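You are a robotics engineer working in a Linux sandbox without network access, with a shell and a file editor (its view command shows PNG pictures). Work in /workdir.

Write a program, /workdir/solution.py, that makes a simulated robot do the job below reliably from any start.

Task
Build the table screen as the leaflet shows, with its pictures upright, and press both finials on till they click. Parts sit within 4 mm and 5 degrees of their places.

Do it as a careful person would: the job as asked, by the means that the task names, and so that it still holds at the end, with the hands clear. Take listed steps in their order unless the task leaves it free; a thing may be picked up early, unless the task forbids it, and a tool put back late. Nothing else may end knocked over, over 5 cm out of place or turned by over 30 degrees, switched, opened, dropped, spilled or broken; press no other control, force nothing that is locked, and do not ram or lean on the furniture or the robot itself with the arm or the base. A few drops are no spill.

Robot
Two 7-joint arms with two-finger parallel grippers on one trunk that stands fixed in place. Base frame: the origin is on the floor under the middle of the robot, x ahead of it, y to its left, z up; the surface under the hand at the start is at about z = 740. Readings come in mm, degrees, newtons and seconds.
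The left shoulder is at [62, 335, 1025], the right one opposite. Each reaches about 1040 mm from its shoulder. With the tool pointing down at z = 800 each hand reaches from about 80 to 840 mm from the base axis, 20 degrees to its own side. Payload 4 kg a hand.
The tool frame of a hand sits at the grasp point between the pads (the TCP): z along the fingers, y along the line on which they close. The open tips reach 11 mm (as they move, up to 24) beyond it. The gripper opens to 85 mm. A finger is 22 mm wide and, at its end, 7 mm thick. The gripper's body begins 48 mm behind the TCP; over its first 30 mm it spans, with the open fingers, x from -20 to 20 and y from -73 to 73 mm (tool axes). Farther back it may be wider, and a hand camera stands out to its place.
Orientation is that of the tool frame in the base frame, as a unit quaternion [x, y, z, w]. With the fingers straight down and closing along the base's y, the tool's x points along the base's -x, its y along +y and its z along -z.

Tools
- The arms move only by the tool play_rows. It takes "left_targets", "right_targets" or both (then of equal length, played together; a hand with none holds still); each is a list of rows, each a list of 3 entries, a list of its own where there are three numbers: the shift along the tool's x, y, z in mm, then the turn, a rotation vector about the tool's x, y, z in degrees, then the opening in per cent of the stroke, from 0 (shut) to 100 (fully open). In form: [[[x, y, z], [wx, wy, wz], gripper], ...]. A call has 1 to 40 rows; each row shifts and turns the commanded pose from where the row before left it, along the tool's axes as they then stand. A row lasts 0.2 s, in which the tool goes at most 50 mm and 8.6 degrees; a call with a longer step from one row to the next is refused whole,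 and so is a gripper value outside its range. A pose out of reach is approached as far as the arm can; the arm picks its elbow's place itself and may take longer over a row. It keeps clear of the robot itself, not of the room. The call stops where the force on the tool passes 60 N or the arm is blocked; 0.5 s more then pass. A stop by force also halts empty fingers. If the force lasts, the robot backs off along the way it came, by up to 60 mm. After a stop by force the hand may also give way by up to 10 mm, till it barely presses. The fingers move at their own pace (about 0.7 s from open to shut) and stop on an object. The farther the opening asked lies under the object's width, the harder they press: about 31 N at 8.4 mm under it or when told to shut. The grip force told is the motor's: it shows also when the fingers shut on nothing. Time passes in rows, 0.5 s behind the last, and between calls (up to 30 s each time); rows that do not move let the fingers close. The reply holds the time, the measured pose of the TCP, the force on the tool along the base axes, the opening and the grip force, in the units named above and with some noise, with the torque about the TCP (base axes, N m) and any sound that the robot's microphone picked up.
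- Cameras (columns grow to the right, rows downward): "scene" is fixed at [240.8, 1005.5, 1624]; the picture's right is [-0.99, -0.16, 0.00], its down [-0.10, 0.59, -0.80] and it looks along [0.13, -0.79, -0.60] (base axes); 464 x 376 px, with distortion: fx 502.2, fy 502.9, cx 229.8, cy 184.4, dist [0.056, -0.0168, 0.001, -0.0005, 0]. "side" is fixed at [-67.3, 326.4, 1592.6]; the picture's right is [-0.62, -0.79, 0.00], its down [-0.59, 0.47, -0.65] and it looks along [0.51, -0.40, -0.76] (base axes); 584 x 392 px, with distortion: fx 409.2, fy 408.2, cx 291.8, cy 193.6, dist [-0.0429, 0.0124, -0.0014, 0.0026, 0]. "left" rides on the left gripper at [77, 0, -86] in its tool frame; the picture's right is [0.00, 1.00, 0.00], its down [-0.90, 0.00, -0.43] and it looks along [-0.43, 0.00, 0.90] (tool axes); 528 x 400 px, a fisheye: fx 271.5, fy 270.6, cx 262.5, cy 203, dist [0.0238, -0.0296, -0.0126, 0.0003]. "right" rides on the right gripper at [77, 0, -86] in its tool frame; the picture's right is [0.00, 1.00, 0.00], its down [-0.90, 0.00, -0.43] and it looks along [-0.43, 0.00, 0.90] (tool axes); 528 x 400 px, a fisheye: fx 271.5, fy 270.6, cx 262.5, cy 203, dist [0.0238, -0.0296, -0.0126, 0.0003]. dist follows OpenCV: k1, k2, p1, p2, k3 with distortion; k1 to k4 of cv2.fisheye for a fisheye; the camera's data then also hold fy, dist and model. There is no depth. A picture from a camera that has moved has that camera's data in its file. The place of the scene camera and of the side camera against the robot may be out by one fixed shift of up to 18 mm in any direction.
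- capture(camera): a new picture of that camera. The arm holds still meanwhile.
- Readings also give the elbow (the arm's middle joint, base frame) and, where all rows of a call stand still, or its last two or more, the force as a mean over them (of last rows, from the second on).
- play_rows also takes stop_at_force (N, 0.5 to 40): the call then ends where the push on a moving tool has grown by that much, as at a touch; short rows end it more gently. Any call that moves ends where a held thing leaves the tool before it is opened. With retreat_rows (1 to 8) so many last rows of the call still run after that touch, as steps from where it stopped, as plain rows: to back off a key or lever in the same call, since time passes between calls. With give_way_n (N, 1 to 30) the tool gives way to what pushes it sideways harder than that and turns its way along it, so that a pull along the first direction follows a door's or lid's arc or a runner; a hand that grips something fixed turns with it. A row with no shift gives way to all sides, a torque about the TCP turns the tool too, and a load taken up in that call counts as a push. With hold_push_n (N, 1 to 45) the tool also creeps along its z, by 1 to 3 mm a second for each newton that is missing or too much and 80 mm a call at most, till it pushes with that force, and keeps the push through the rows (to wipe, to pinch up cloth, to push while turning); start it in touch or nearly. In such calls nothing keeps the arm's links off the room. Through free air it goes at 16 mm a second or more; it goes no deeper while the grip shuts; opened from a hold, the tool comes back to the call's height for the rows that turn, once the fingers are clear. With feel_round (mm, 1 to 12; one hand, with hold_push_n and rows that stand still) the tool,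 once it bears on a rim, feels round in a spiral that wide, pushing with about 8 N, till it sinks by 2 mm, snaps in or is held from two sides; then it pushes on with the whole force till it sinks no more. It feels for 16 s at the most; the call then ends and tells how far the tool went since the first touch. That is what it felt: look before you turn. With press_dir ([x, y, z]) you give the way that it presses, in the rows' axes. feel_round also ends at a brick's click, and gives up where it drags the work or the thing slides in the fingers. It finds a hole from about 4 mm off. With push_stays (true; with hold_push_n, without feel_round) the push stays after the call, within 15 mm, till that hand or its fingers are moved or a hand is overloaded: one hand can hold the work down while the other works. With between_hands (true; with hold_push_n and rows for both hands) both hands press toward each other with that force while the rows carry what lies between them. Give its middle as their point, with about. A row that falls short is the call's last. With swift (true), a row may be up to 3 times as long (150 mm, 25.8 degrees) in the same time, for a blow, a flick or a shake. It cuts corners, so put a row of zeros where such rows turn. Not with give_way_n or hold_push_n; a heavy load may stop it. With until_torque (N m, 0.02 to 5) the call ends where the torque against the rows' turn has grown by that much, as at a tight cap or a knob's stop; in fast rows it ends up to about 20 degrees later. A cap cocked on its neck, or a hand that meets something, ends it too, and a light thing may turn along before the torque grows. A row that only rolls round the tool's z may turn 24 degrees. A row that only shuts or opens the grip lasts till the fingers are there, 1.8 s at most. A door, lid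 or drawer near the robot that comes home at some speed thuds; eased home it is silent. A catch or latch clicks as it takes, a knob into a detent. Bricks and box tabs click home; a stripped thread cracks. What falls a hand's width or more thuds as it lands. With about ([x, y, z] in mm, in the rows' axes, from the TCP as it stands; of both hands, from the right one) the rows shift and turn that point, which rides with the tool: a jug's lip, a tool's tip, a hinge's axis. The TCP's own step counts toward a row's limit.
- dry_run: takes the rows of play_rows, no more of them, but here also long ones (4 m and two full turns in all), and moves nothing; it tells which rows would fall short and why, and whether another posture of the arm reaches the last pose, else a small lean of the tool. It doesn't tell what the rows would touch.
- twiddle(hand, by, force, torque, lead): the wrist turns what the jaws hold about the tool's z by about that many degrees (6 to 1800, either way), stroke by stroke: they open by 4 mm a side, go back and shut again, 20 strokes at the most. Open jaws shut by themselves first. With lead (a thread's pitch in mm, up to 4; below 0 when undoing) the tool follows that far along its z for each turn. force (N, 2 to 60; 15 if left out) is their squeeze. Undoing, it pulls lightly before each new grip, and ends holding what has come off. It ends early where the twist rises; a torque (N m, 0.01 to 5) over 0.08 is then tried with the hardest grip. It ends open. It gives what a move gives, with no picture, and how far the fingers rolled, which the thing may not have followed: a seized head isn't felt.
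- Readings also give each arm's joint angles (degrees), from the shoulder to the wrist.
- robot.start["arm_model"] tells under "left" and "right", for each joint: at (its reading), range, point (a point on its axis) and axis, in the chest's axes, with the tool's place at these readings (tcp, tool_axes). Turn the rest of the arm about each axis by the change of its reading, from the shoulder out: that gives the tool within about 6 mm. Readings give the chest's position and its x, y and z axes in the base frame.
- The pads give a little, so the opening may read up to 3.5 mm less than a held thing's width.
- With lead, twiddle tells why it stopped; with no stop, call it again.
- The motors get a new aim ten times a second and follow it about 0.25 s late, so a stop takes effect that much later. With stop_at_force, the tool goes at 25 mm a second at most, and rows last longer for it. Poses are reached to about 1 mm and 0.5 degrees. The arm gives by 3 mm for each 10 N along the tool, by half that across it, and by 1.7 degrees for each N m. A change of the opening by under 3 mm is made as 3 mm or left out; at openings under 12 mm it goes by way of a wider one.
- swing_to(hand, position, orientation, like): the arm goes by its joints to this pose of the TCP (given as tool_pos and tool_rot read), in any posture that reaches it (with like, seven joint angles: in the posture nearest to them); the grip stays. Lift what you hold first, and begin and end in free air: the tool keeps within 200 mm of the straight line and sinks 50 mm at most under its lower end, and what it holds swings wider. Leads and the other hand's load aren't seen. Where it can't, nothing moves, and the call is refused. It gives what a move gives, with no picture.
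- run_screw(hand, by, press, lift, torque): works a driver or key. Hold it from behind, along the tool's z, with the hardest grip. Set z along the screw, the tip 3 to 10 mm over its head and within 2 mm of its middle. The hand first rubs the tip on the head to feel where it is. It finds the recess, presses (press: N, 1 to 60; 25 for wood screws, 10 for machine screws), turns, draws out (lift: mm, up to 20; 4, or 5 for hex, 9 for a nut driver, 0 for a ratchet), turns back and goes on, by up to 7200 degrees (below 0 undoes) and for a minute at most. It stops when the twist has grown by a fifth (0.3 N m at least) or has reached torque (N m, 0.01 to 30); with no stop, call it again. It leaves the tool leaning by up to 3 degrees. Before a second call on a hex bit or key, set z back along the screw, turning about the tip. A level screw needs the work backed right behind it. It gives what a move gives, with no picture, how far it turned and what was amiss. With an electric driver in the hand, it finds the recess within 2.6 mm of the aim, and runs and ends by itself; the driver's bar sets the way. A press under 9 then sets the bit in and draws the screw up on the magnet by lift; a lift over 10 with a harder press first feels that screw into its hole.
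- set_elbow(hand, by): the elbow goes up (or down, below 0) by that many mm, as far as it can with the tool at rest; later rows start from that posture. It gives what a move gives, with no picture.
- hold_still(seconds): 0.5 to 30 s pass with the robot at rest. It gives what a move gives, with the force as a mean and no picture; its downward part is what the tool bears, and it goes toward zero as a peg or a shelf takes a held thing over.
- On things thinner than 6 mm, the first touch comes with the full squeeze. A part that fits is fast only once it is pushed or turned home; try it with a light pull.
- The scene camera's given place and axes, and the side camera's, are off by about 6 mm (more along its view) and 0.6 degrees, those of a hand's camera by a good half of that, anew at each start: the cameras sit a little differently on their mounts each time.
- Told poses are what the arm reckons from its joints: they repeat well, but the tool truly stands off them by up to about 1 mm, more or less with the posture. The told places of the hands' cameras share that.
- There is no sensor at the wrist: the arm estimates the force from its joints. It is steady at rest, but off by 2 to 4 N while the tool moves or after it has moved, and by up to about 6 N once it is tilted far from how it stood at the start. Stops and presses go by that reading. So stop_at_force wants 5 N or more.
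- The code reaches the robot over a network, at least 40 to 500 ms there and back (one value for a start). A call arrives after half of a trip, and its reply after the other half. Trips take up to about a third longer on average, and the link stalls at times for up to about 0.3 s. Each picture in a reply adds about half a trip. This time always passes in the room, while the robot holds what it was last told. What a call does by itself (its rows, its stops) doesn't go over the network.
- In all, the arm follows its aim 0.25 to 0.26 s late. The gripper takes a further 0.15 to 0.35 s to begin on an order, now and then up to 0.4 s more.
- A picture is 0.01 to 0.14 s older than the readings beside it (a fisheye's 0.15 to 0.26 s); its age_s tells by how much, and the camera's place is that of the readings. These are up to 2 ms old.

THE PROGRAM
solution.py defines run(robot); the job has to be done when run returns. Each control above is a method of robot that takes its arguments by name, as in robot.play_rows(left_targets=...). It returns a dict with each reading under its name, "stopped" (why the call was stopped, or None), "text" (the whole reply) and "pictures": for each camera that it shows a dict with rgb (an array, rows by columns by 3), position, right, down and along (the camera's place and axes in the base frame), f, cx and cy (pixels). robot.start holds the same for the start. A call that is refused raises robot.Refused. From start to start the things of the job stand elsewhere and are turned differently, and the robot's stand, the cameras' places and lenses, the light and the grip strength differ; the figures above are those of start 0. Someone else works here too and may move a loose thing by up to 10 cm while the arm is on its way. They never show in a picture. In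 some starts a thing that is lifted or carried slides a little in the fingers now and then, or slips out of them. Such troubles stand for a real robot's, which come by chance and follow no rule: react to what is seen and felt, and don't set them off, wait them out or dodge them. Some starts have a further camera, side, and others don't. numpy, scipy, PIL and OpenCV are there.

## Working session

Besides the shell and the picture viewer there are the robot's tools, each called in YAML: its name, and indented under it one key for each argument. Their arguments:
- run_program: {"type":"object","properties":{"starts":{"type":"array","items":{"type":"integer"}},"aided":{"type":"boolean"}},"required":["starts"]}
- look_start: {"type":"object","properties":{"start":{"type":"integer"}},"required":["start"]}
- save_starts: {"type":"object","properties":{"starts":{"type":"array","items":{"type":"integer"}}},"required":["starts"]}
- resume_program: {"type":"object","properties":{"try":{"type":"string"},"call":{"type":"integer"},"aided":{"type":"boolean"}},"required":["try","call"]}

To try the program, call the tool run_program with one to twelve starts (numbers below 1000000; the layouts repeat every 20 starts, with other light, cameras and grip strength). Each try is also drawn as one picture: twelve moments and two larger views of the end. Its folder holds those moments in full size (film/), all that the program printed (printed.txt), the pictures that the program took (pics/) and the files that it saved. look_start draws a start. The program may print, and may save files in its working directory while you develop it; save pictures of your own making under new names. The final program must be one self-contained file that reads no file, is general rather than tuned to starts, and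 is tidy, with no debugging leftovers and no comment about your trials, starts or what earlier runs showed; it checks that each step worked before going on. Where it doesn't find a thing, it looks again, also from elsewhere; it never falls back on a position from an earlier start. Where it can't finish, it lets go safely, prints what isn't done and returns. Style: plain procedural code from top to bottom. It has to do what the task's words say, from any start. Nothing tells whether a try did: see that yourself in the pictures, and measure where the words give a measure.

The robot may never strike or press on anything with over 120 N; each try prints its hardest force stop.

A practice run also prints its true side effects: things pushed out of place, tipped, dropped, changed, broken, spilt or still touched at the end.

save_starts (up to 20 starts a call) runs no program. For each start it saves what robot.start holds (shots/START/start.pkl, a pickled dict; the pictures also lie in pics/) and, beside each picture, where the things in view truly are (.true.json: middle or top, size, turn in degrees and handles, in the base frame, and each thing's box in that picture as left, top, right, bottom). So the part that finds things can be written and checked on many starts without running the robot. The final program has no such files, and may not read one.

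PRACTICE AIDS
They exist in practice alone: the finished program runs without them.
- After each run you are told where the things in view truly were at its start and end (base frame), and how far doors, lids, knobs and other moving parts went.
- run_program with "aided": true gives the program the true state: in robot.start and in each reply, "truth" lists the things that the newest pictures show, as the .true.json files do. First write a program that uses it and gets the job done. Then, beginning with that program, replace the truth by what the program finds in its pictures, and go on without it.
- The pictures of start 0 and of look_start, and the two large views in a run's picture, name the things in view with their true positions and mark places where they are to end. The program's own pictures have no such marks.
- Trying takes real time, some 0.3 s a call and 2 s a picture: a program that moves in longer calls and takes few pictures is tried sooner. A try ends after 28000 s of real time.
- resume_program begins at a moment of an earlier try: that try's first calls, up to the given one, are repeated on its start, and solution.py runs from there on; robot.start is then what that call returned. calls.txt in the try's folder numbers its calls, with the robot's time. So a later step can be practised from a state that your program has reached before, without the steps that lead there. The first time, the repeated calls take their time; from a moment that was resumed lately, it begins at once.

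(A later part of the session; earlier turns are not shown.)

View /workdir/v/a.png

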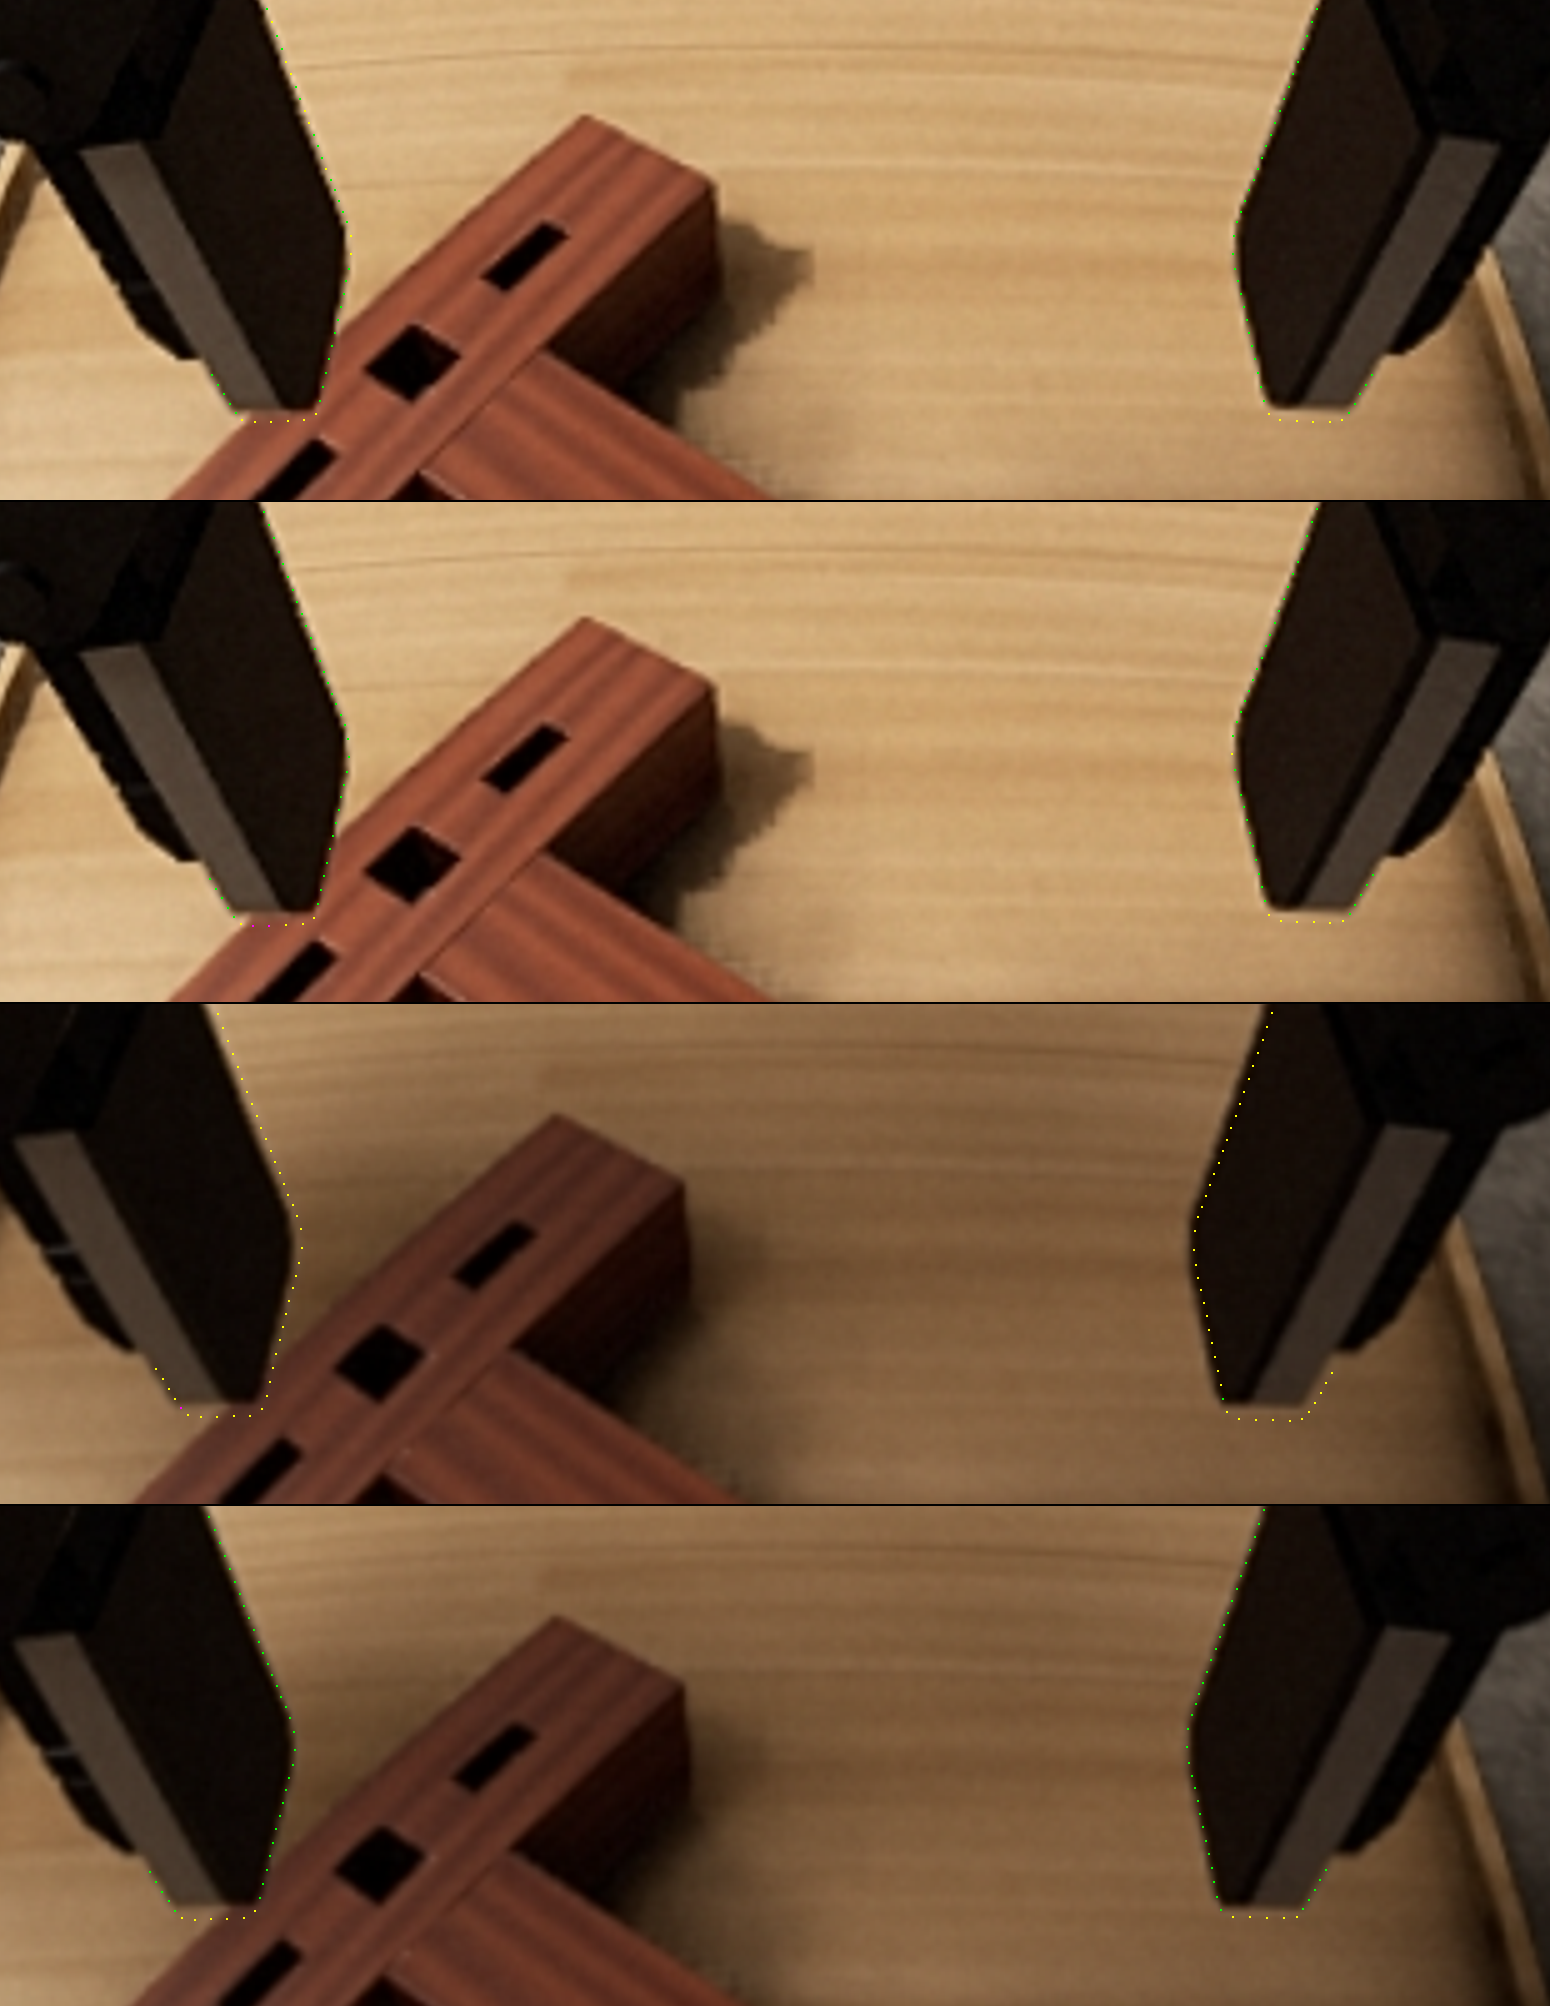

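```bash
cd /workdir; cat > src/c_motion.py <<'E'

# ---------------------------------------------------------------- the arms

DOWN = turn(y=180)
arms = {}
scene = []


class Trouble(Exception):
    """A step did not work out; it may be tried again."""


def tool_at(x, y, z, yaw=0.0, lean=0.0):
    """A tool that points down, turned by yaw, then leant towards its camera's side."""
    return shift(x, y, z) @ turn(z=yaw) @ turn(y=lean) @ DOWN


def set_up_arms(start):
    chest = shift(*start["chest position"])
    chest[:3, :3] = np.array(start["chest axes"]).T
    for hand in HANDS:
        model = start["arm_model"][hand]
        tool = shift(*model["tcp"])
        tool[:3, :3] = np.array(model["tool_axes"]).T
        arms[hand] = {"zero": np.array(model["at"]), "range": np.array(model["range"]), "tool": chest @ tool,
                      "points": carry(chest, np.array(model["point"])),
                      "axes": unit(np.array(model["axis"]) @ chest[:3, :3].T),
                      "opening": 85.0, "held": None, "grip": None, "lens": np.eye(4), "bias": np.zeros(3)}
    take_readings(start)
    for hand, arm in arms.items():
        arm["aim"] = arm["pose"]
        view = make_view(start["pictures"][hand], hand, arm["pose"], arm["width"])
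        arm["fingers"] = inverse(view["told"]) @ arm["pose"]


def take_readings(reply):
    for hand, arm in arms.items():
        arm["pose"] = shift(*reply[hand + "_tool_pos"])
        arm["pose"][:3, :3] = Rotation.from_quat(reply[hand + "_tool_rot"]).as_matrix()
        arm["joints"] = np.array(reply[hand + "_joint angles"])
        arm["width"] = float(np.clip(reply[hand + "_gripper_width"], 0, 86))
        arm["force"] = np.array(reply[hand + "_ft_force"])
    return reply


def where(hand):
    """The pose of the hand as its camera sees the world."""
    return shift(*-arms[hand]["bias"]) @ arms[hand]["pose"]


def aimed(hand):
    return shift(*-arms[hand]["bias"]) @ arms[hand]["aim"]


def forward(hand, joints):
    """The tool's pose at these joint angles, and a point on and the direction of each joint's axis."""
    arm = arms[hand]
    rotation, offset, points, axes = np.eye(3), np.zeros(3), [], []
    for point, axis, angle in zip(arm["points"], arm["axes"], np.radians(joints - arm["zero"])):
        points.append(rotation @ point + offset)
        axes.append(rotation @ axis)
        rotation = rotation @ cv2.Rodrigues(axis * angle)[0]
        offset = points[-1] - rotation @ point
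    tool = shift(*offset)
    tool[:3, :3] = rotation
    return tool @ arm["tool"], np.array(points), np.array(axes)


def solve(hand, pose, joints):
    """Joint angles for a pose near the given ones, with the third joint as it is; None if there are none."""
    joints, free = np.array(joints, float), [0, 1, 3, 4, 5, 6]
    for _ in range(25):
        tool, points, axes = forward(hand, joints)
        spin = Rotation.from_matrix(pose[:3, :3] @ tool[:3, :3].T).as_rotvec()
        wrist = pose[:3, 3] - 310 * pose[:3, 2] - (tool[:3, 3] - 310 * tool[:3, 2])
        error = np.r_[wrist, 100 * spin]
        if np.linalg.norm(error) < 0.5:
            return (joints + 180) % 360 - 180
        slopes = np.c_[np.cross(axes, tool[:3, 3] - 310 * tool[:3, 2] - points), 100 * axes][free].T
        change = np.degrees(np.linalg.solve(slopes.T @ slopes + 20 * np.eye(6), slopes.T @ error))
        joints[free] += change * min(1.0, 40 / abs(change).max())
    return None


def comfortable(hand, joints, margin=7.0):
    """Clear of the joints' stops and of singular postures, with the elbow high and near its own shoulder."""
    if joints is None:
        return False
    limits, points = arms[hand]["range"], forward(hand, joints)[1]
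    elbow = points[3] - points[1]
    return bool((joints > limits[:, 0] + margin).all() and (joints < limits[:, 1] - margin / 2).all()
                and joints[3] > 10 + margin and abs(joints[5]) > margin and abs(elbow[1]) < 300
                and abs(points[3, 1]) < 540 and elbow[2] > 60 and elbow[0] > -60)


def postures(hand, poses):
    """Comfortable joint angles for the first of some poses from which the others can be reached as well."""
    arm = arms[hand]
    wrist = poses[0][:3, 3] - 310 * poses[0][:3, 2] - arm["points"][1]
    if not 245 < np.linalg.norm(wrist) < 725:
        return
    for swivel in (0, -25, 25, -50, 50, -75, 75):
        seed = np.array([heading(wrist) * arm["axes"][0, 2], 30, swivel, 90, 0, 60, 0])
        joints = solve(hand, poses[0], seed)
        if joints is None:
            continue
        flipped = (joints + [0, 0, 0, 0, 180, -2 * joints[5], 180] + 180) % 360 - 180
        for choice in sorted((joints, flipped), key=lambda angles: abs(angles[4])):
            if abs(choice[4]) < 135 and comfortable(hand, choice) and all(
                    comfortable(hand, other) and abs(other - choice).max() < 70
                    for other in (solve(hand, pose, choice) for pose in poses[1:])):
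                yield choice


def reachable(hand, poses):
    return next(postures(hand, poses), None) is not None


def hand_at(pose, width):
    return {"kind": "hand", "shape": hand_shape(round(width)), "pose": pose}


def obstacles(hand, without=()):
    """What this hand may run into: the things about, and the other hand with its load."""
    other = OTHER[hand]
    if arms[other]["held"]:
        arms[other]["held"]["pose"] = where(other) @ arms[other]["grip"]
    left_out = [arms[hand]["held"], *without]
    return [item for item in scene if not any(item is one for one in left_out)] + [
        hand_at(where(other), arms[other]["width"])]


def clearance(item, others):
    """The least distance between an item and others."""
    points = carry(item["pose"], item["shape"]["points"])
    least = 60.0
    for other in others:
        if np.linalg.norm(middle_of(other) - middle_of(item)) < other["shape"]["radius"] + item["shape"]["radius"] + 40:
            distance = min(depth_in(other, points).min(),
                           depth_in(item, carry(other["pose"], other["shape"]["points"])).min())
            least = min(least, distance - (12 if other["kind"] in ("hand", "leaflet") else 0))
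    return least


def clearance_along(hand, poses, others):
    """The least distance of the hand, with its load, from others at any of these poses."""
    arm, least = arms[hand], 60.0
    for pose in poses:
        least = min(least, clearance(hand_at(pose, arm["width"]), others))
        if arm["held"]:
            least = min(least, clearance(dict(arm["held"], pose=pose @ arm["grip"]), others))
        if least < -5:
            break
    return least


def line(first, second, count):
    """Poses from after the first one up to the second."""
    step = step_between(first, second)
    return [first @ nudge(step * (i + 1) / count) for i in range(count)]


def after_move(hand, reply):
    arm = arms[hand]
    take_readings(reply)
    distance, angle = gap(arm["aim"], arm["pose"])
    if reply["stopped"] or distance > 4 or angle > 2:
        arm["aim"] = arm["pose"]
    if arm["held"]:
        arm["held"]["pose"] = where(hand) @ arm["grip"]
        if arm["width"] < 2:
            kind, arm["held"]["lost"], arm["held"] = arm["held"]["kind"], True, None
            raise Trouble(f"the {kind} slipped out of the {hand} hand")
    return reply


def move(robot, hand, goal, pace=30.0, **options):
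    """Goes straight to a pose, by at most pace mm a row. Gives the last reply."""
    arm = arms[hand]
    goal = shift(*arm["bias"]) @ goal
    distance, angle = gap(arm["aim"], goal)
    poses = [arm["aim"]] + line(arm["aim"], goal, int(max(distance / pace, angle / 6)) + 1)
    steps = [step_between(a, b).tolist() for a, b in zip(poses, poses[1:])]
    rows = [[step[:3], step[3:], min(100.0, arm["opening"] / 0.85)] for step in steps]
    for first in range(0, len(rows), 40):
        arm["aim"] = poses[min(first + 40, len(rows))]
        reply = after_move(hand, robot.play_rows(**{hand + "_targets": rows[first:first + 40]}, **options))
        if reply["stopped"]:
            break
    return reply


def go(robot, hand, goal, pace=30.0, **options):
    """A straight move that has to arrive."""
    reply = move(robot, hand, goal, pace, **options)
    if gap(where(hand), goal)[0] > 5:
        raise Trouble(f"the {hand} hand did not arrive: {reply['stopped']}")


def set_opening(robot, hand, opening):
    arms[hand]["opening"] = opening
    row = [[0, 0, 0], [0, 0, 0], min(100.0, opening / 0.85)]
    return after_move(hand, robot.play_rows(**{hand + "_targets": [row]}))


def swing(robot, hand, goal, joints):
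    arm = arms[hand]
    goal = shift(*arm["bias"]) @ goal
    try:
        reply = robot.swing_to(hand=hand, position=goal[:3, 3].tolist(), like=joints.tolist(),
                               orientation=Rotation.from_matrix(goal[:3, :3]).as_quat().tolist())
    except robot.Refused as refusal:
        raise Trouble(f"the {hand} arm would not swing: {refusal}") from None
    arm["aim"] = goal
    after_move(hand, reply)
    if gap(arm["pose"], goal)[0] > 8:
        raise Trouble(f"the {hand} arm's swing ended early: {reply['stopped']}")


def swing_path(hand, first, second):
    count = int(abs(second - first).max() / 5) + 2
    return [forward(hand, first + (second - first) * i / count)[0] for i in range(count + 1)]


def travel(robot, hand, goal, then=()):
    """Goes to a pose by the lowest clear way: up, a swing, down. The arm ends in a posture that suits
    the poses that are to follow."""
    arm, start, others = arms[hand], aimed(hand), obstacles(hand)
    ends = sorted(postures(hand, [goal, *then]),
                  key=lambda joints: abs(joints - arm["joints"]).sum() + 1.5 * abs(joints[2]))
    heights = start[2, 3], goal[2, 3]
    margin = min(18, *(clearance_along(hand, [pose], others) - 2 for pose in (start, goal)))
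    for end in ends[:4]:
        for height in np.arange(min(heights), max(1200, max(heights) + 1), 30):
            top_start, top_goal = (shift(z=max(0, height - pose[2, 3])) @ pose for pose in (start, goal))
            first, second = solve(hand, top_start, arm["joints"]), solve(hand, top_goal, end)
            if first is None or not comfortable(hand, second, 3) or abs(first - arm["joints"]).max() > 90:
                continue
            path = swing_path(hand, first, second)
            if clearance_along(hand, path[1:-1], others) < 18 or clearance_along(
                    hand, line(start, top_start, 5) + line(goal, top_goal, 5), others) < margin:
                continue
            if height > start[2, 3]:
                go(robot, hand, top_start)
            swing(robot, hand, top_goal, second)
            if height > goal[2, 3]:
                go(robot, hand, goal)
            return
    raise Trouble(f"the {hand} hand has no clear way")


def look(robot, *hands):
    """A view from each of these hands, once the arms are at rest."""
    reply = robot.hold_still(seconds=0.5)
    for hand in HANDS:
        after_move(hand, reply)
    views = []
    for hand in hands:
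        arm = arms[hand]
        view = make_view(robot.capture(camera=hand)["pictures"][hand], hand, arm["pose"], arm["width"])
        view["reading"] = arm["pose"]
        views.append(corrected(view))
        arm["bias"] = arm["pose"][:3, 3] - view["gripper"]["pose"][:3, 3]
    return views


def corrected(view):
    view["pose"] = view["told"] @ arms[view["hand"]]["lens"]
    view["gripper"]["pose"] = view["pose"] @ arms[view["hand"]]["fingers"]
    return view

E
python3 - <<'E'
s=open('/workdir/src/a_shapes.py').read()
s=s.replace('import cv2\n','from functools import lru_cache\n\nimport cv2\n').replace('def hand_shape(width):','@lru_cache(maxsize=None)\ndef hand_shape(width):')
open('/workdir/src/a_shapes.py','w').write(s)
s=open('/workdir/src/b_vision.py').read()
s=s.replace('hand_shape(width)','hand_shape(round(width))')
open('/workdir/src/b_vision.py','w').write(s)
E
cat > tools/rec.py <<'E'


# ---- practice only: record every reply
import pickle as _pk, time as _tm, traceback as _tb, zlib as _zl
_run = run
class _Rec:
    def __init__(s, r): s._r = r; s.start = r.start; s.Refused = r.Refused; s.log = [('start', {}, r.start)]
    def __getattr__(s, n):
        def f(**k):
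            try: o = getattr(s._r, n)(**k)
            except s.Refused as e: s.log.append((n, k, ('refused', str(e)))); raise
            s.log.append((n, k, o)); return o
        return f
def run(robot):
    np.set_printoptions(precision=2, suppress=True, linewidth=200)
    r = _Rec(robot); t = _tm.time()
    try: _run(r)
    finally:
        for e in r.log:
            if isinstance(e[2], dict) and e[0] != 'start':
                for p in e[2].get('pictures', {}).values(): p['rgb'] = None
        _pk.dump(r.log, open('log.pkl', 'wb')); print('real', round(_tm.time() - t), 'cpu', round(_tm.process_time()))
E
cat > tools/build.sh <<'E'
#!/bin/bash
# usage: build.sh [extra.py]  -> solution.py with recorder
cd /workdir; cat src/[a-z]_*.py $1 tools/rec.py > solution.py; python3 -m py_compile solution.py && wc -l solution.py
E
chmod +x tools/build.sh
cat > tools/x_survey.py <<'E'

def run(robot):
    set_up_arms(robot.start)
    scene.append(thing("table", shift(z=TABLE)))
    scene.append({"kind": "keep out", "shape": shape([box((250, 900), (-700, 700), (0, 225), PALE)], 500), "pose": shift(z=TABLE)})
    b=[t for t in robot.start['truth'] if t['name']=='screen base'][0]
    for hand, s in (("left", 1), ("right", -1)):
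        go(robot, hand, shift(z=max(0, 1060 - where(hand)[2, 3])) @ where(hand))
    for hand, s in (("left", 1), ("right", -1)):
        travel(robot, hand, tool_at(470, 430 * s, 1060, 0))
    for hand, s in (("left", 1), ("right", -1)):
        for k,p in enumerate([(470, 430, 0), (470, 130, 0), (520, 110, 180), (520, 420, 180)]):
            travel(robot, hand, tool_at(p[0], p[1] * s, 1060, p[2]))
            look(robot, hand)
        keep=scene.pop()
        for yaw in (0,90,180):
            g=shift(b['centre'][0],b['centre'][1],850)@turn(z=yaw*s)@DOWN@shift(-10)
            if reachable(hand,[shift(z=200)@g,g]):
                travel(robot,hand,shift(z=200)@g,[g]); go(robot,hand,shift(z=60)@g); look(robot,hand); go(robot,hand,shift(z=200)@g)
        scene.append(keep)
        travel(robot, hand, tool_at(470, 430 * s, 1060, 180))
E
tools/build.sh tools/x_survey.py
cat > tools/t3.py <<'E'
import sys; sys.path.insert(0,'tools')
from dbg import *
m=module(); globals().update({k:v for k,v in m.__dict__.items() if not k.startswith('__')})
set_up_arms(pickle.load(open('shots/0/start.pkl','rb')))
for hand,s in(('left',1),('right',-1)):
    for p in [(470, 430,1060, 0), (470, 130,1060, 0), (520, 110,1060, 180), (520, 420,1060, 180),(400,370,822,0),(400,180,822,0),(320,300,775,90),(320,300,775,-90),(450,-80,830,0),(450,-80,1100,180),(690,330,780,90)]:
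        t=time.time(); P=list(postures(hand,[tool_at(p[0],p[1]*s,p[2],p[3])])); print(hand,p,len(P),[q.round().astype(int).tolist() for q in P[:2]],round(time.time()-t,2))
E
python3 tools/t3.py
```

```text
660 solution.py
left (470, 430, 1060, 0) 5 [[-14, 16, 0, 85, 0, 79, -166], [5, 16, 25, 86, -7, 79, -159]] 0.01
left (470, 130, 1060, 0) 5 [[26, 20, 0, 79, 0, 81, 154], [9, 22, -25, 78, 9, 81, 146]] 0.01
left (520, 110, 1060, 180) 7 [[25, 28, 0, 67, 0, 85, -25], [12, 30, -25, 66, 12, 86, -35]] 0.01
left (520, 420, 1060, 180) 7 [[-11, 22, 0, 76, 0, 82, 11], [-27, 24, -25, 76, 10, 82, 3]] 0.01
left (400, 370, 822, 0) 6 [[-26, 29, -25, 123, 22, 32, 164], [12, 27, 25, 125, -21, 32, -151]] 0.01
left (400, 180, 822, 0) 6 [[24, 28, 0, 119, 0, 33, 156], [5, 31, -25, 118, 22, 35, 135]] 0.01
left (320, 300, 775, 90) 6 [[6, 29, 0, 140, 0, 11, 84], [-13, 32, -25, 140, 50, 17, 32]] 0.01
left (320, 300, 775, -90) 6 [[6, 29, 0, 140, 0, 11, -96], [-13, 32, -25, 140, 50, 17, -148]] 0.01
left (450, -80, 830, 0) 6 [[46, 46, 0, 77, 0, 56, 134], [33, 49, -25, 77, 22, 59, 118]] 0.01
left (450, -80, 1100, 180) 8 [[46, 37, 0, 43, 0, 99, -46], [37, 39, -25, 43, 16, 100, -54]] 0.01
left (690, 330, 780, 90) 11 [[0, 58, 0, 62, 0, 60, 90], [-11, 61, -25, 61, 25, 63, 76]] 0.01
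right (470, 430, 1060, 0) 5 [[-14, 16, 0, 85, 0, 79, -166], [5, 16, 25, 86, -7, 79, -159]] 0.01
right (470, 130, 1060, 0) 5 [[26, 20, 0, 79, 0, 81, 154], [9, 22, -25, 78, 9, 81, 146]] 0.01
right (520, 110, 1060, 180) 7 [[25, 28, 0, 67, 0, 85, -25], [12, 30, -25, 66, 12, 86, -35]] 0.01
right (520, 420, 1060, 180) 7 [[-11, 22, 0, 76, 0, 82, 11], [-27, 24, -25, 76, 10, 82, 3]] 0.01
right (400, 370, 822, 0) 6 [[-26, 29, -25, 123, 22, 32, 164], [12, 27, 25, 125, -21, 32, -151]] 0.01
right (400, 180, 822, 0) 6 [[24, 28, 0, 119, 0, 33, 156], [5, 31, -25, 118, 22, 35, 135]] 0.01
right (320, 300, 775, 90) 6 [[6, 29, 0, 140, 0, 11, -96], [-13, 32, -25, 140, 50, 17, -148]] 0.01
right (320, 300, 775, -90) 6 [[6, 29, 0, 140, 0, 11, 84], [-13, 32, -25, 140, 50, 17, 32]] 0.01
right (450, -80, 830, 0) 6 [[46, 46, 0, 78, 0, 56, 134], [33, 49, -25, 77, 22, 59, 118]] 0.01
right (450, -80, 1100, 180) 8 [[46, 37, 0, 43, 0, 99, -46], [37, 39, -25, 43, 16, 100, -54]] 0.01
right (690, 330, 780, 90) 11 [[0, 58, 0, 62, 0, 60, -90], [-11, 61, -25, 61, 25, 63, -104]] 0.01
```

```bash
cd /workdir; ls -la . src tools runs; cat src/a_shapes.py
```

```text
.:
total 72
drwxr-xr-x 10 agent agent  4096 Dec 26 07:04 .
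drwxr-xr-x 22 root  root   4096 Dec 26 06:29 ..
drwxr-xr-x  2 agent agent  4096 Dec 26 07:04 __pycache__
drwxr-xr-x  2 agent agent  4096 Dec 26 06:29 pics
drwxr-xr-x  8 agent agent  4096 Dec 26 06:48 runs
drwxr-xr-x 22 agent agent  4096 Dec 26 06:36 shots
-rw-r--r--  1 agent agent 29997 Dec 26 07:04 solution.py
drwxr-xr-x  2 agent agent  4096 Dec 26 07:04 src
drwxr-xr-x  3 agent agent  4096 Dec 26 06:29 start0
drwxr-xr-x  2 agent agent  4096 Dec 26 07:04 tools
drwxr-xr-x  2 agent agent  4096 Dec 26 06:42 v

runs:
total 32
drwxr-xr-x  8 agent agent 4096 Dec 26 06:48 .
drwxr-xr-x 10 agent agent 4096 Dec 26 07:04 ..
drwxr-xr-x  3 agent agent 4096 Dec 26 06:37 002_start4
drwxr-xr-x  4 agent agent 4096 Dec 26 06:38 003_start0
drwxr-xr-x  4 agent agent 4096 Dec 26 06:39 004_start0
drwxr-xr-x  4 agent agent 4096 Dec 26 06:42 005_start0
drwxr-xr-x  4 agent agent 4096 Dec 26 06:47 006_start0
drwxr-xr-x  4 agent agent 4096 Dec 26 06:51 007_start0

src:
total 40
drwxr-xr-x  2 agent agent  4096 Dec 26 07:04 .
drwxr-xr-x 10 agent agent  4096 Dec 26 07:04 ..
-rw-r--r--  1 agent agent  9328 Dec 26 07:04 a_shapes.py
-rw-r--r--  1 agent agent  7074 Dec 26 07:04 b_vision.py
-rw-r--r--  1 agent agent 11496 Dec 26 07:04 c_motion.py

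tools:
total 68
drwxr-xr-x  2 agent agent 4096 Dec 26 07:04 .
drwxr-xr-x 10 agent agent 4096 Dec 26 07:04 ..
-rwxr-xr-x  1 agent agent  189 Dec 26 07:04 build.sh
-rw-r--r--  1 agent agent 1937 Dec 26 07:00 dbg.py
-rw-r--r--  1 agent agent  764 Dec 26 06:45 kin0.py
-rw-r--r--  1 agent agent 1631 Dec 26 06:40 lib0.py
-rw-r--r--  1 agent agent 2604 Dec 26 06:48 lib1.py
-rw-r--r--  1 agent agent  542 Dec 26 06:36 ls.py
-rw-r--r--  1 agent agent 3017 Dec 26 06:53 m1.py
-rw-r--r--  1 agent agent 1434 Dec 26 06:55 m2.py
-rw-r--r--  1 agent agent 1783 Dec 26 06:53 meas.py
-rw-r--r--  1 agent agent 1181 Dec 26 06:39 mont.py
-rw-r--r--  1 agent agent  904 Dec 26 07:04 rec.py
-rw-r--r--  1 agent agent 1647 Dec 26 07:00 t1.py
-rw-r--r--  1 agent agent 1831 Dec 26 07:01 t2.py
-rw-r--r--  1 agent agent  636 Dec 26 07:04 t3.py
-rw-r--r--  1 agent agent 1195 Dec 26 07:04 x_survey.py
"""Builds the table screen: base, braces, posts, narrow panel, middle rail, plum panel, top rail, finials.

Everything is found by fitting solid models to the hand cameras' pictures. One hand carries a part while
the other watches it from the side. Lengths are in mm, angles in degrees, poses are 4 x 4 matrices.
"""
from functools import lru_cache

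import cv2
import numpy as np
from scipy.spatial import ConvexHull
from scipy.spatial.transform import Rotation

TABLE = 740.0
BOARD = 9.0
HANDS = ("left", "right")
OTHER = {"left": "right", "right": "left"}
UP = np.array([0.0, 0.0, 1.0])


# ---------------------------------------------------------------- poses

def shift(x=0.0, y=0.0, z=0.0):
    pose = np.eye(4)
    pose[:3, 3] = x, y, z
    return pose


def nudge(step):
    """The pose of a shift (first three numbers) and a rotation vector (last three)."""
    pose = shift(*step[:3])
    pose[:3, :3] = cv2.Rodrigues(np.radians(np.asarray(step[3:], float)))[0]
    return pose


def turn(x=0.0, y=0.0, z=0.0):
    return nudge([0, 0, 0, x, y, z])


def inverse(pose):
    return np.linalg.inv(pose)


def carry(pose, points):
    return points @ pose[:3, :3].T + pose[:3, 3]


def step_between(first, second):
    """Shift and rotation vector from one pose to another, in the first one's axes."""
    change = inverse(first) @ second
    return np.r_[change[:3, 3], Rotation.from_matrix(change[:3, :3]).as_rotvec(degrees=True)]


def gap(first, second):
    """Distance and angle between two poses."""
    step = step_between(first, second)
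    return np.linalg.norm(step[:3]), np.linalg.norm(step[3:])


def heading(vector):
    return np.degrees(np.arctan2(vector[1], vector[0]))


def unit(vectors):
    return vectors / (np.linalg.norm(vectors, axis=-1, keepdims=True) + 1e-12)


# ---------------------------------------------------------------- shapes

NOTHING, WOOD, PALE, BRASS, DARK, FELT, ENAMEL, PAPER, ROBOT = range(9)


def solid(corners, stuff):
    """A convex solid with its face planes and its edges."""
    corners = np.array(corners, float)
    hull = ConvexHull(corners)
    edges = set()
    for face, neighbours in enumerate(hull.neighbors):
        for across, neighbour in enumerate(neighbours):
            if hull.equations[face, :3] @ hull.equations[neighbour, :3] < 0.999:
                edges.add(tuple(sorted(np.delete(hull.simplices[face], across))))
    planes = np.unique(hull.equations.round(5), axis=0)
    return {"corners": corners, "planes": planes, "edges": sorted(edges), "stuff": stuff}


def box(xs, ys, zs, stuff):
    return solid([(x, y, z) for x in xs for y in ys for z in zs], stuff)


def about(middle, half):
    return middle - half, middle + half


def slab(outline, half, stuff):
    return solid([(x, y, z) for x, z in outline for y in (-half, half)], stuff)


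def lathed(profile, stuff, x=0.0, sides=16):
    angles = np.arange(sides) * 2 * np.pi / sides
    return solid([(x + r * np.cos(a), r * np.sin(a), z) for r, z in profile for a in angles], stuff)


def shape(solids, spacing=4.0):
    """A union of solids, with points along all their edges."""
    points, tangents = [], []
    for one in solids:
        for first, second in one["edges"]:
            start, run = one["corners"][first], one["corners"][second] - one["corners"][first]
            count = max(1, round(np.linalg.norm(run) / spacing))
            points += [start + run * (i + 0.5) / count for i in range(count)]
            tangents += [unit(run)] * count
    corners = np.vstack([one["corners"] for one in solids])
    middle = (corners.min(0) + corners.max(0)) / 2
    return {"solids": solids, "points": np.array(points), "tangents": np.array(tangents), "corners": corners,
            "middle": middle, "radius": np.linalg.norm(corners - middle, axis=1).max()}


def mirrored(outline):
    return outline + [(-x, z) for x, z in outline]


def panel(height):
    return shape([box((-76, 76), (-3, 3), (0, height), BRASS),
                  box((-72, 72), (-3.05, 3.05), (3, height - 3), ENAMEL)])


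def board(fittings):
    return shape([box((-120, 120), (-120, 120), (0, BOARD - 0.1), PALE),
                  box((-115, 115), (-115, 115), (1, BOARD), FELT)] + fittings, 10.0)


SIDES = (-1, 1)
SHAPES = {
    "base": shape(
        [box((-65, 65), (-15, 15), (8, 32.8), WOOD)]
        + [box(about(80 * s, 16), (-62, 62), (0, 33), WOOD) for s in SIDES]
        + [box(about(80 * s, 6.3), (-6.3, 6.3), (32, 33.05), DARK) for s in SIDES]
        + [box(about(80 * s, 3.25), about(28.5 * t, 8.3), (32, 33.05), DARK) for s in SIDES for t in SIDES]),
    "brace": shape([
        slab([(-18, 0), (26, 0), (27, 8), (25.5, 13), (12, 20.5), (-18, 20.5)], 5, WOOD),
        slab([(-18, 20), (12.3, 20), (12, 33), (9.5, 37.5), (-2, 44), (-18, 44)], 5, WOOD),
        slab([(-18, 43), (-2, 43), (-2, 57), (-5, 61), (-15, 63), (-18, 60.5)], 5, WOOD),
        box((-8, 8), (-3, 3), (-13.7, 1), PALE)], 3.0),
    "post": shape([
        box((-10, 3), (-10, 10), (0, 160), WOOD), box((2, 10), (-10, -3.5), (0, 160), WOOD),
        box((2, 10), (3.5, 10), (0, 160), WOOD), box((-6, 6), (-6, 6), (-19.7, 0), PALE),
        lathed([(3, 159), (3, 181.5), (2.2, 182.5)], BRASS, -3, 12)]),
    "narrow panel": panel(40),
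    "middle rail": shape([box((-68, 68), (-8.5, 8.5), (0, 14), WOOD), box((-76, 76), (-2.9, 2.9), (0.1, 13.9), PALE)]),
    "plum panel": panel(104),
    "top rail": shape(
        [box((-103, 103), (-11, 11), (0, 12), WOOD), slab(mirrored([(49, 11), (45, 21)]), 5, WOOD),
         slab(mirrored([(29.5, 20.5), (19, 30)]), 5, WOOD), slab(mirrored([(10, 29.5), (1, 36)]), 5, WOOD)]
        + [lathed([(4.2, -0.05), (4.2, 12.05)], DARK, 83 * s, 12) for s in SIDES]),
    "finial": shape([lathed([(9, 0), (9, 12)], BRASS),
                     lathed([(6.3, 12), (8.9, 16.5), (9, 19), (7.5, 22), (0.6, 29)], BRASS)], 2.0),
    "post board": board([box((-41, -5), (-108, 108), (5, 25), PALE), box((53, 86), (-70, 70), (5, 30), PALE)]),
    "panel board": board([box(about(x, 13.5), about(50 * s, 8), (5, 23), PALE) for x in (25, 95) for s in SIDES]),
    "leaflet": shape([slab([(-96.5, 0), (96.5, 265), (96.5, 0)], 210, PAPER)], 12.0),
    "table": shape([box((230, 1100), (-800, 900), (-30, 0), PALE)], 2000.0),
}


def tip_reach(width):
    """How far the fingertips stand beyond the TCP at this opening."""
    return np.sqrt(57.15 ** 2 - (width / 2 - 5) ** 2) - 32.6


@lru_cache(maxsize=None)
def hand_shape(width):
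    """The gripper at this opening, with its camera and the wrist, in the tool frame. The pads come first."""
    half, tip = width / 2, tip_reach(width)
    pads = [box((-11, 11), (s * half, s * (half + 6.5)), (tip - 37.5, tip), ROBOT) for s in SIDES]
    backs = [box((-8, 8), (s * (half + 6), s * (half + 13.5)), (tip - 42, tip - 6), ROBOT) for s in SIDES]
    links = [solid([(x * t, y * s, z) for t in SIDES for x, y, z in
                    [(14, half + 0.5, tip - 39), (14, half + 14, tip - 38), (15, half + 32, tip - 46),
                     (19, half + 33, tip - 58), (15, 67, tip - 88), (15, 62, -97), (20, 6, -83)]], ROBOT)
             for s in SIDES]
    body = [box((-20, 20), (-36, 36), (-103, -48), ROBOT), box((-55, -30), (-12, 12), (-123, -83), ROBOT),
            lathed([(38, -101), (38, -200), (48, -290), (48, -355)], ROBOT, sides=12),
            box((30, 80), (-47, 47), (-176, -138), ROBOT)]
    camera = slab([(89, -83), (99, -107), (76, -118), (36, -127), (36, -116), (65, -94)], 14, ROBOT)
    return shape(pads + backs + links + body + [camera], 6.0)


def thing(kind, pose):
    return {"kind": kind, "shape": SHAPES[kind], "pose": pose}


def middle_of(item):
    return carry(item["pose"], item["shape"]["middle"])


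def depth_in(item, points):
    """Signed distance of points from an item, below zero inside; too small rather than too large."""
    local = carry(inverse(item["pose"]), points)
    distance = np.linalg.norm(local - item["shape"]["middle"], axis=1) - item["shape"]["radius"]
    near = distance < 60
    if near.any():
        distance[near] = np.min([(local[near] @ one["planes"][:, :3].T + one["planes"][:, 3]).max(1)
                                 for one in item["shape"]["solids"]], axis=0)
    return distance


def cast(origin, rays, items):
    """For each ray: the distance to the first item hit, its stuff there and its number in the list."""
    distance = np.full(len(rays), 1e9)
    stuff, owner = np.full(len(rays), NOTHING), np.full(len(rays), -1)
    for number, item in enumerate(items):
        start, ways = carry(inverse(item["pose"]), origin), rays @ item["pose"][:3, :3]
        towards = item["shape"]["middle"] - start
        near = np.flatnonzero(towards @ towards - (ways @ towards) ** 2 < item["shape"]["radius"] ** 2)
        for one in item["shape"]["solids"] if len(near) else []:
            slope = one["planes"][:, :3] @ ways[near].T + 1e-12
            crossing = -(one["planes"][:, :3] @ start + one["planes"][:, 3])[:, None] / slope
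            enter = np.where(slope < 0, crossing, -1e9).max(0)
            leave = np.where(slope > 0, crossing, 1e9).min(0)
            hit = (enter < leave) & (enter > 25) & (enter < distance[near])
            distance[near[hit]], stuff[near[hit]], owner[near[hit]] = enter[hit], one["stuff"], number
    return distance, stuff, owner
```

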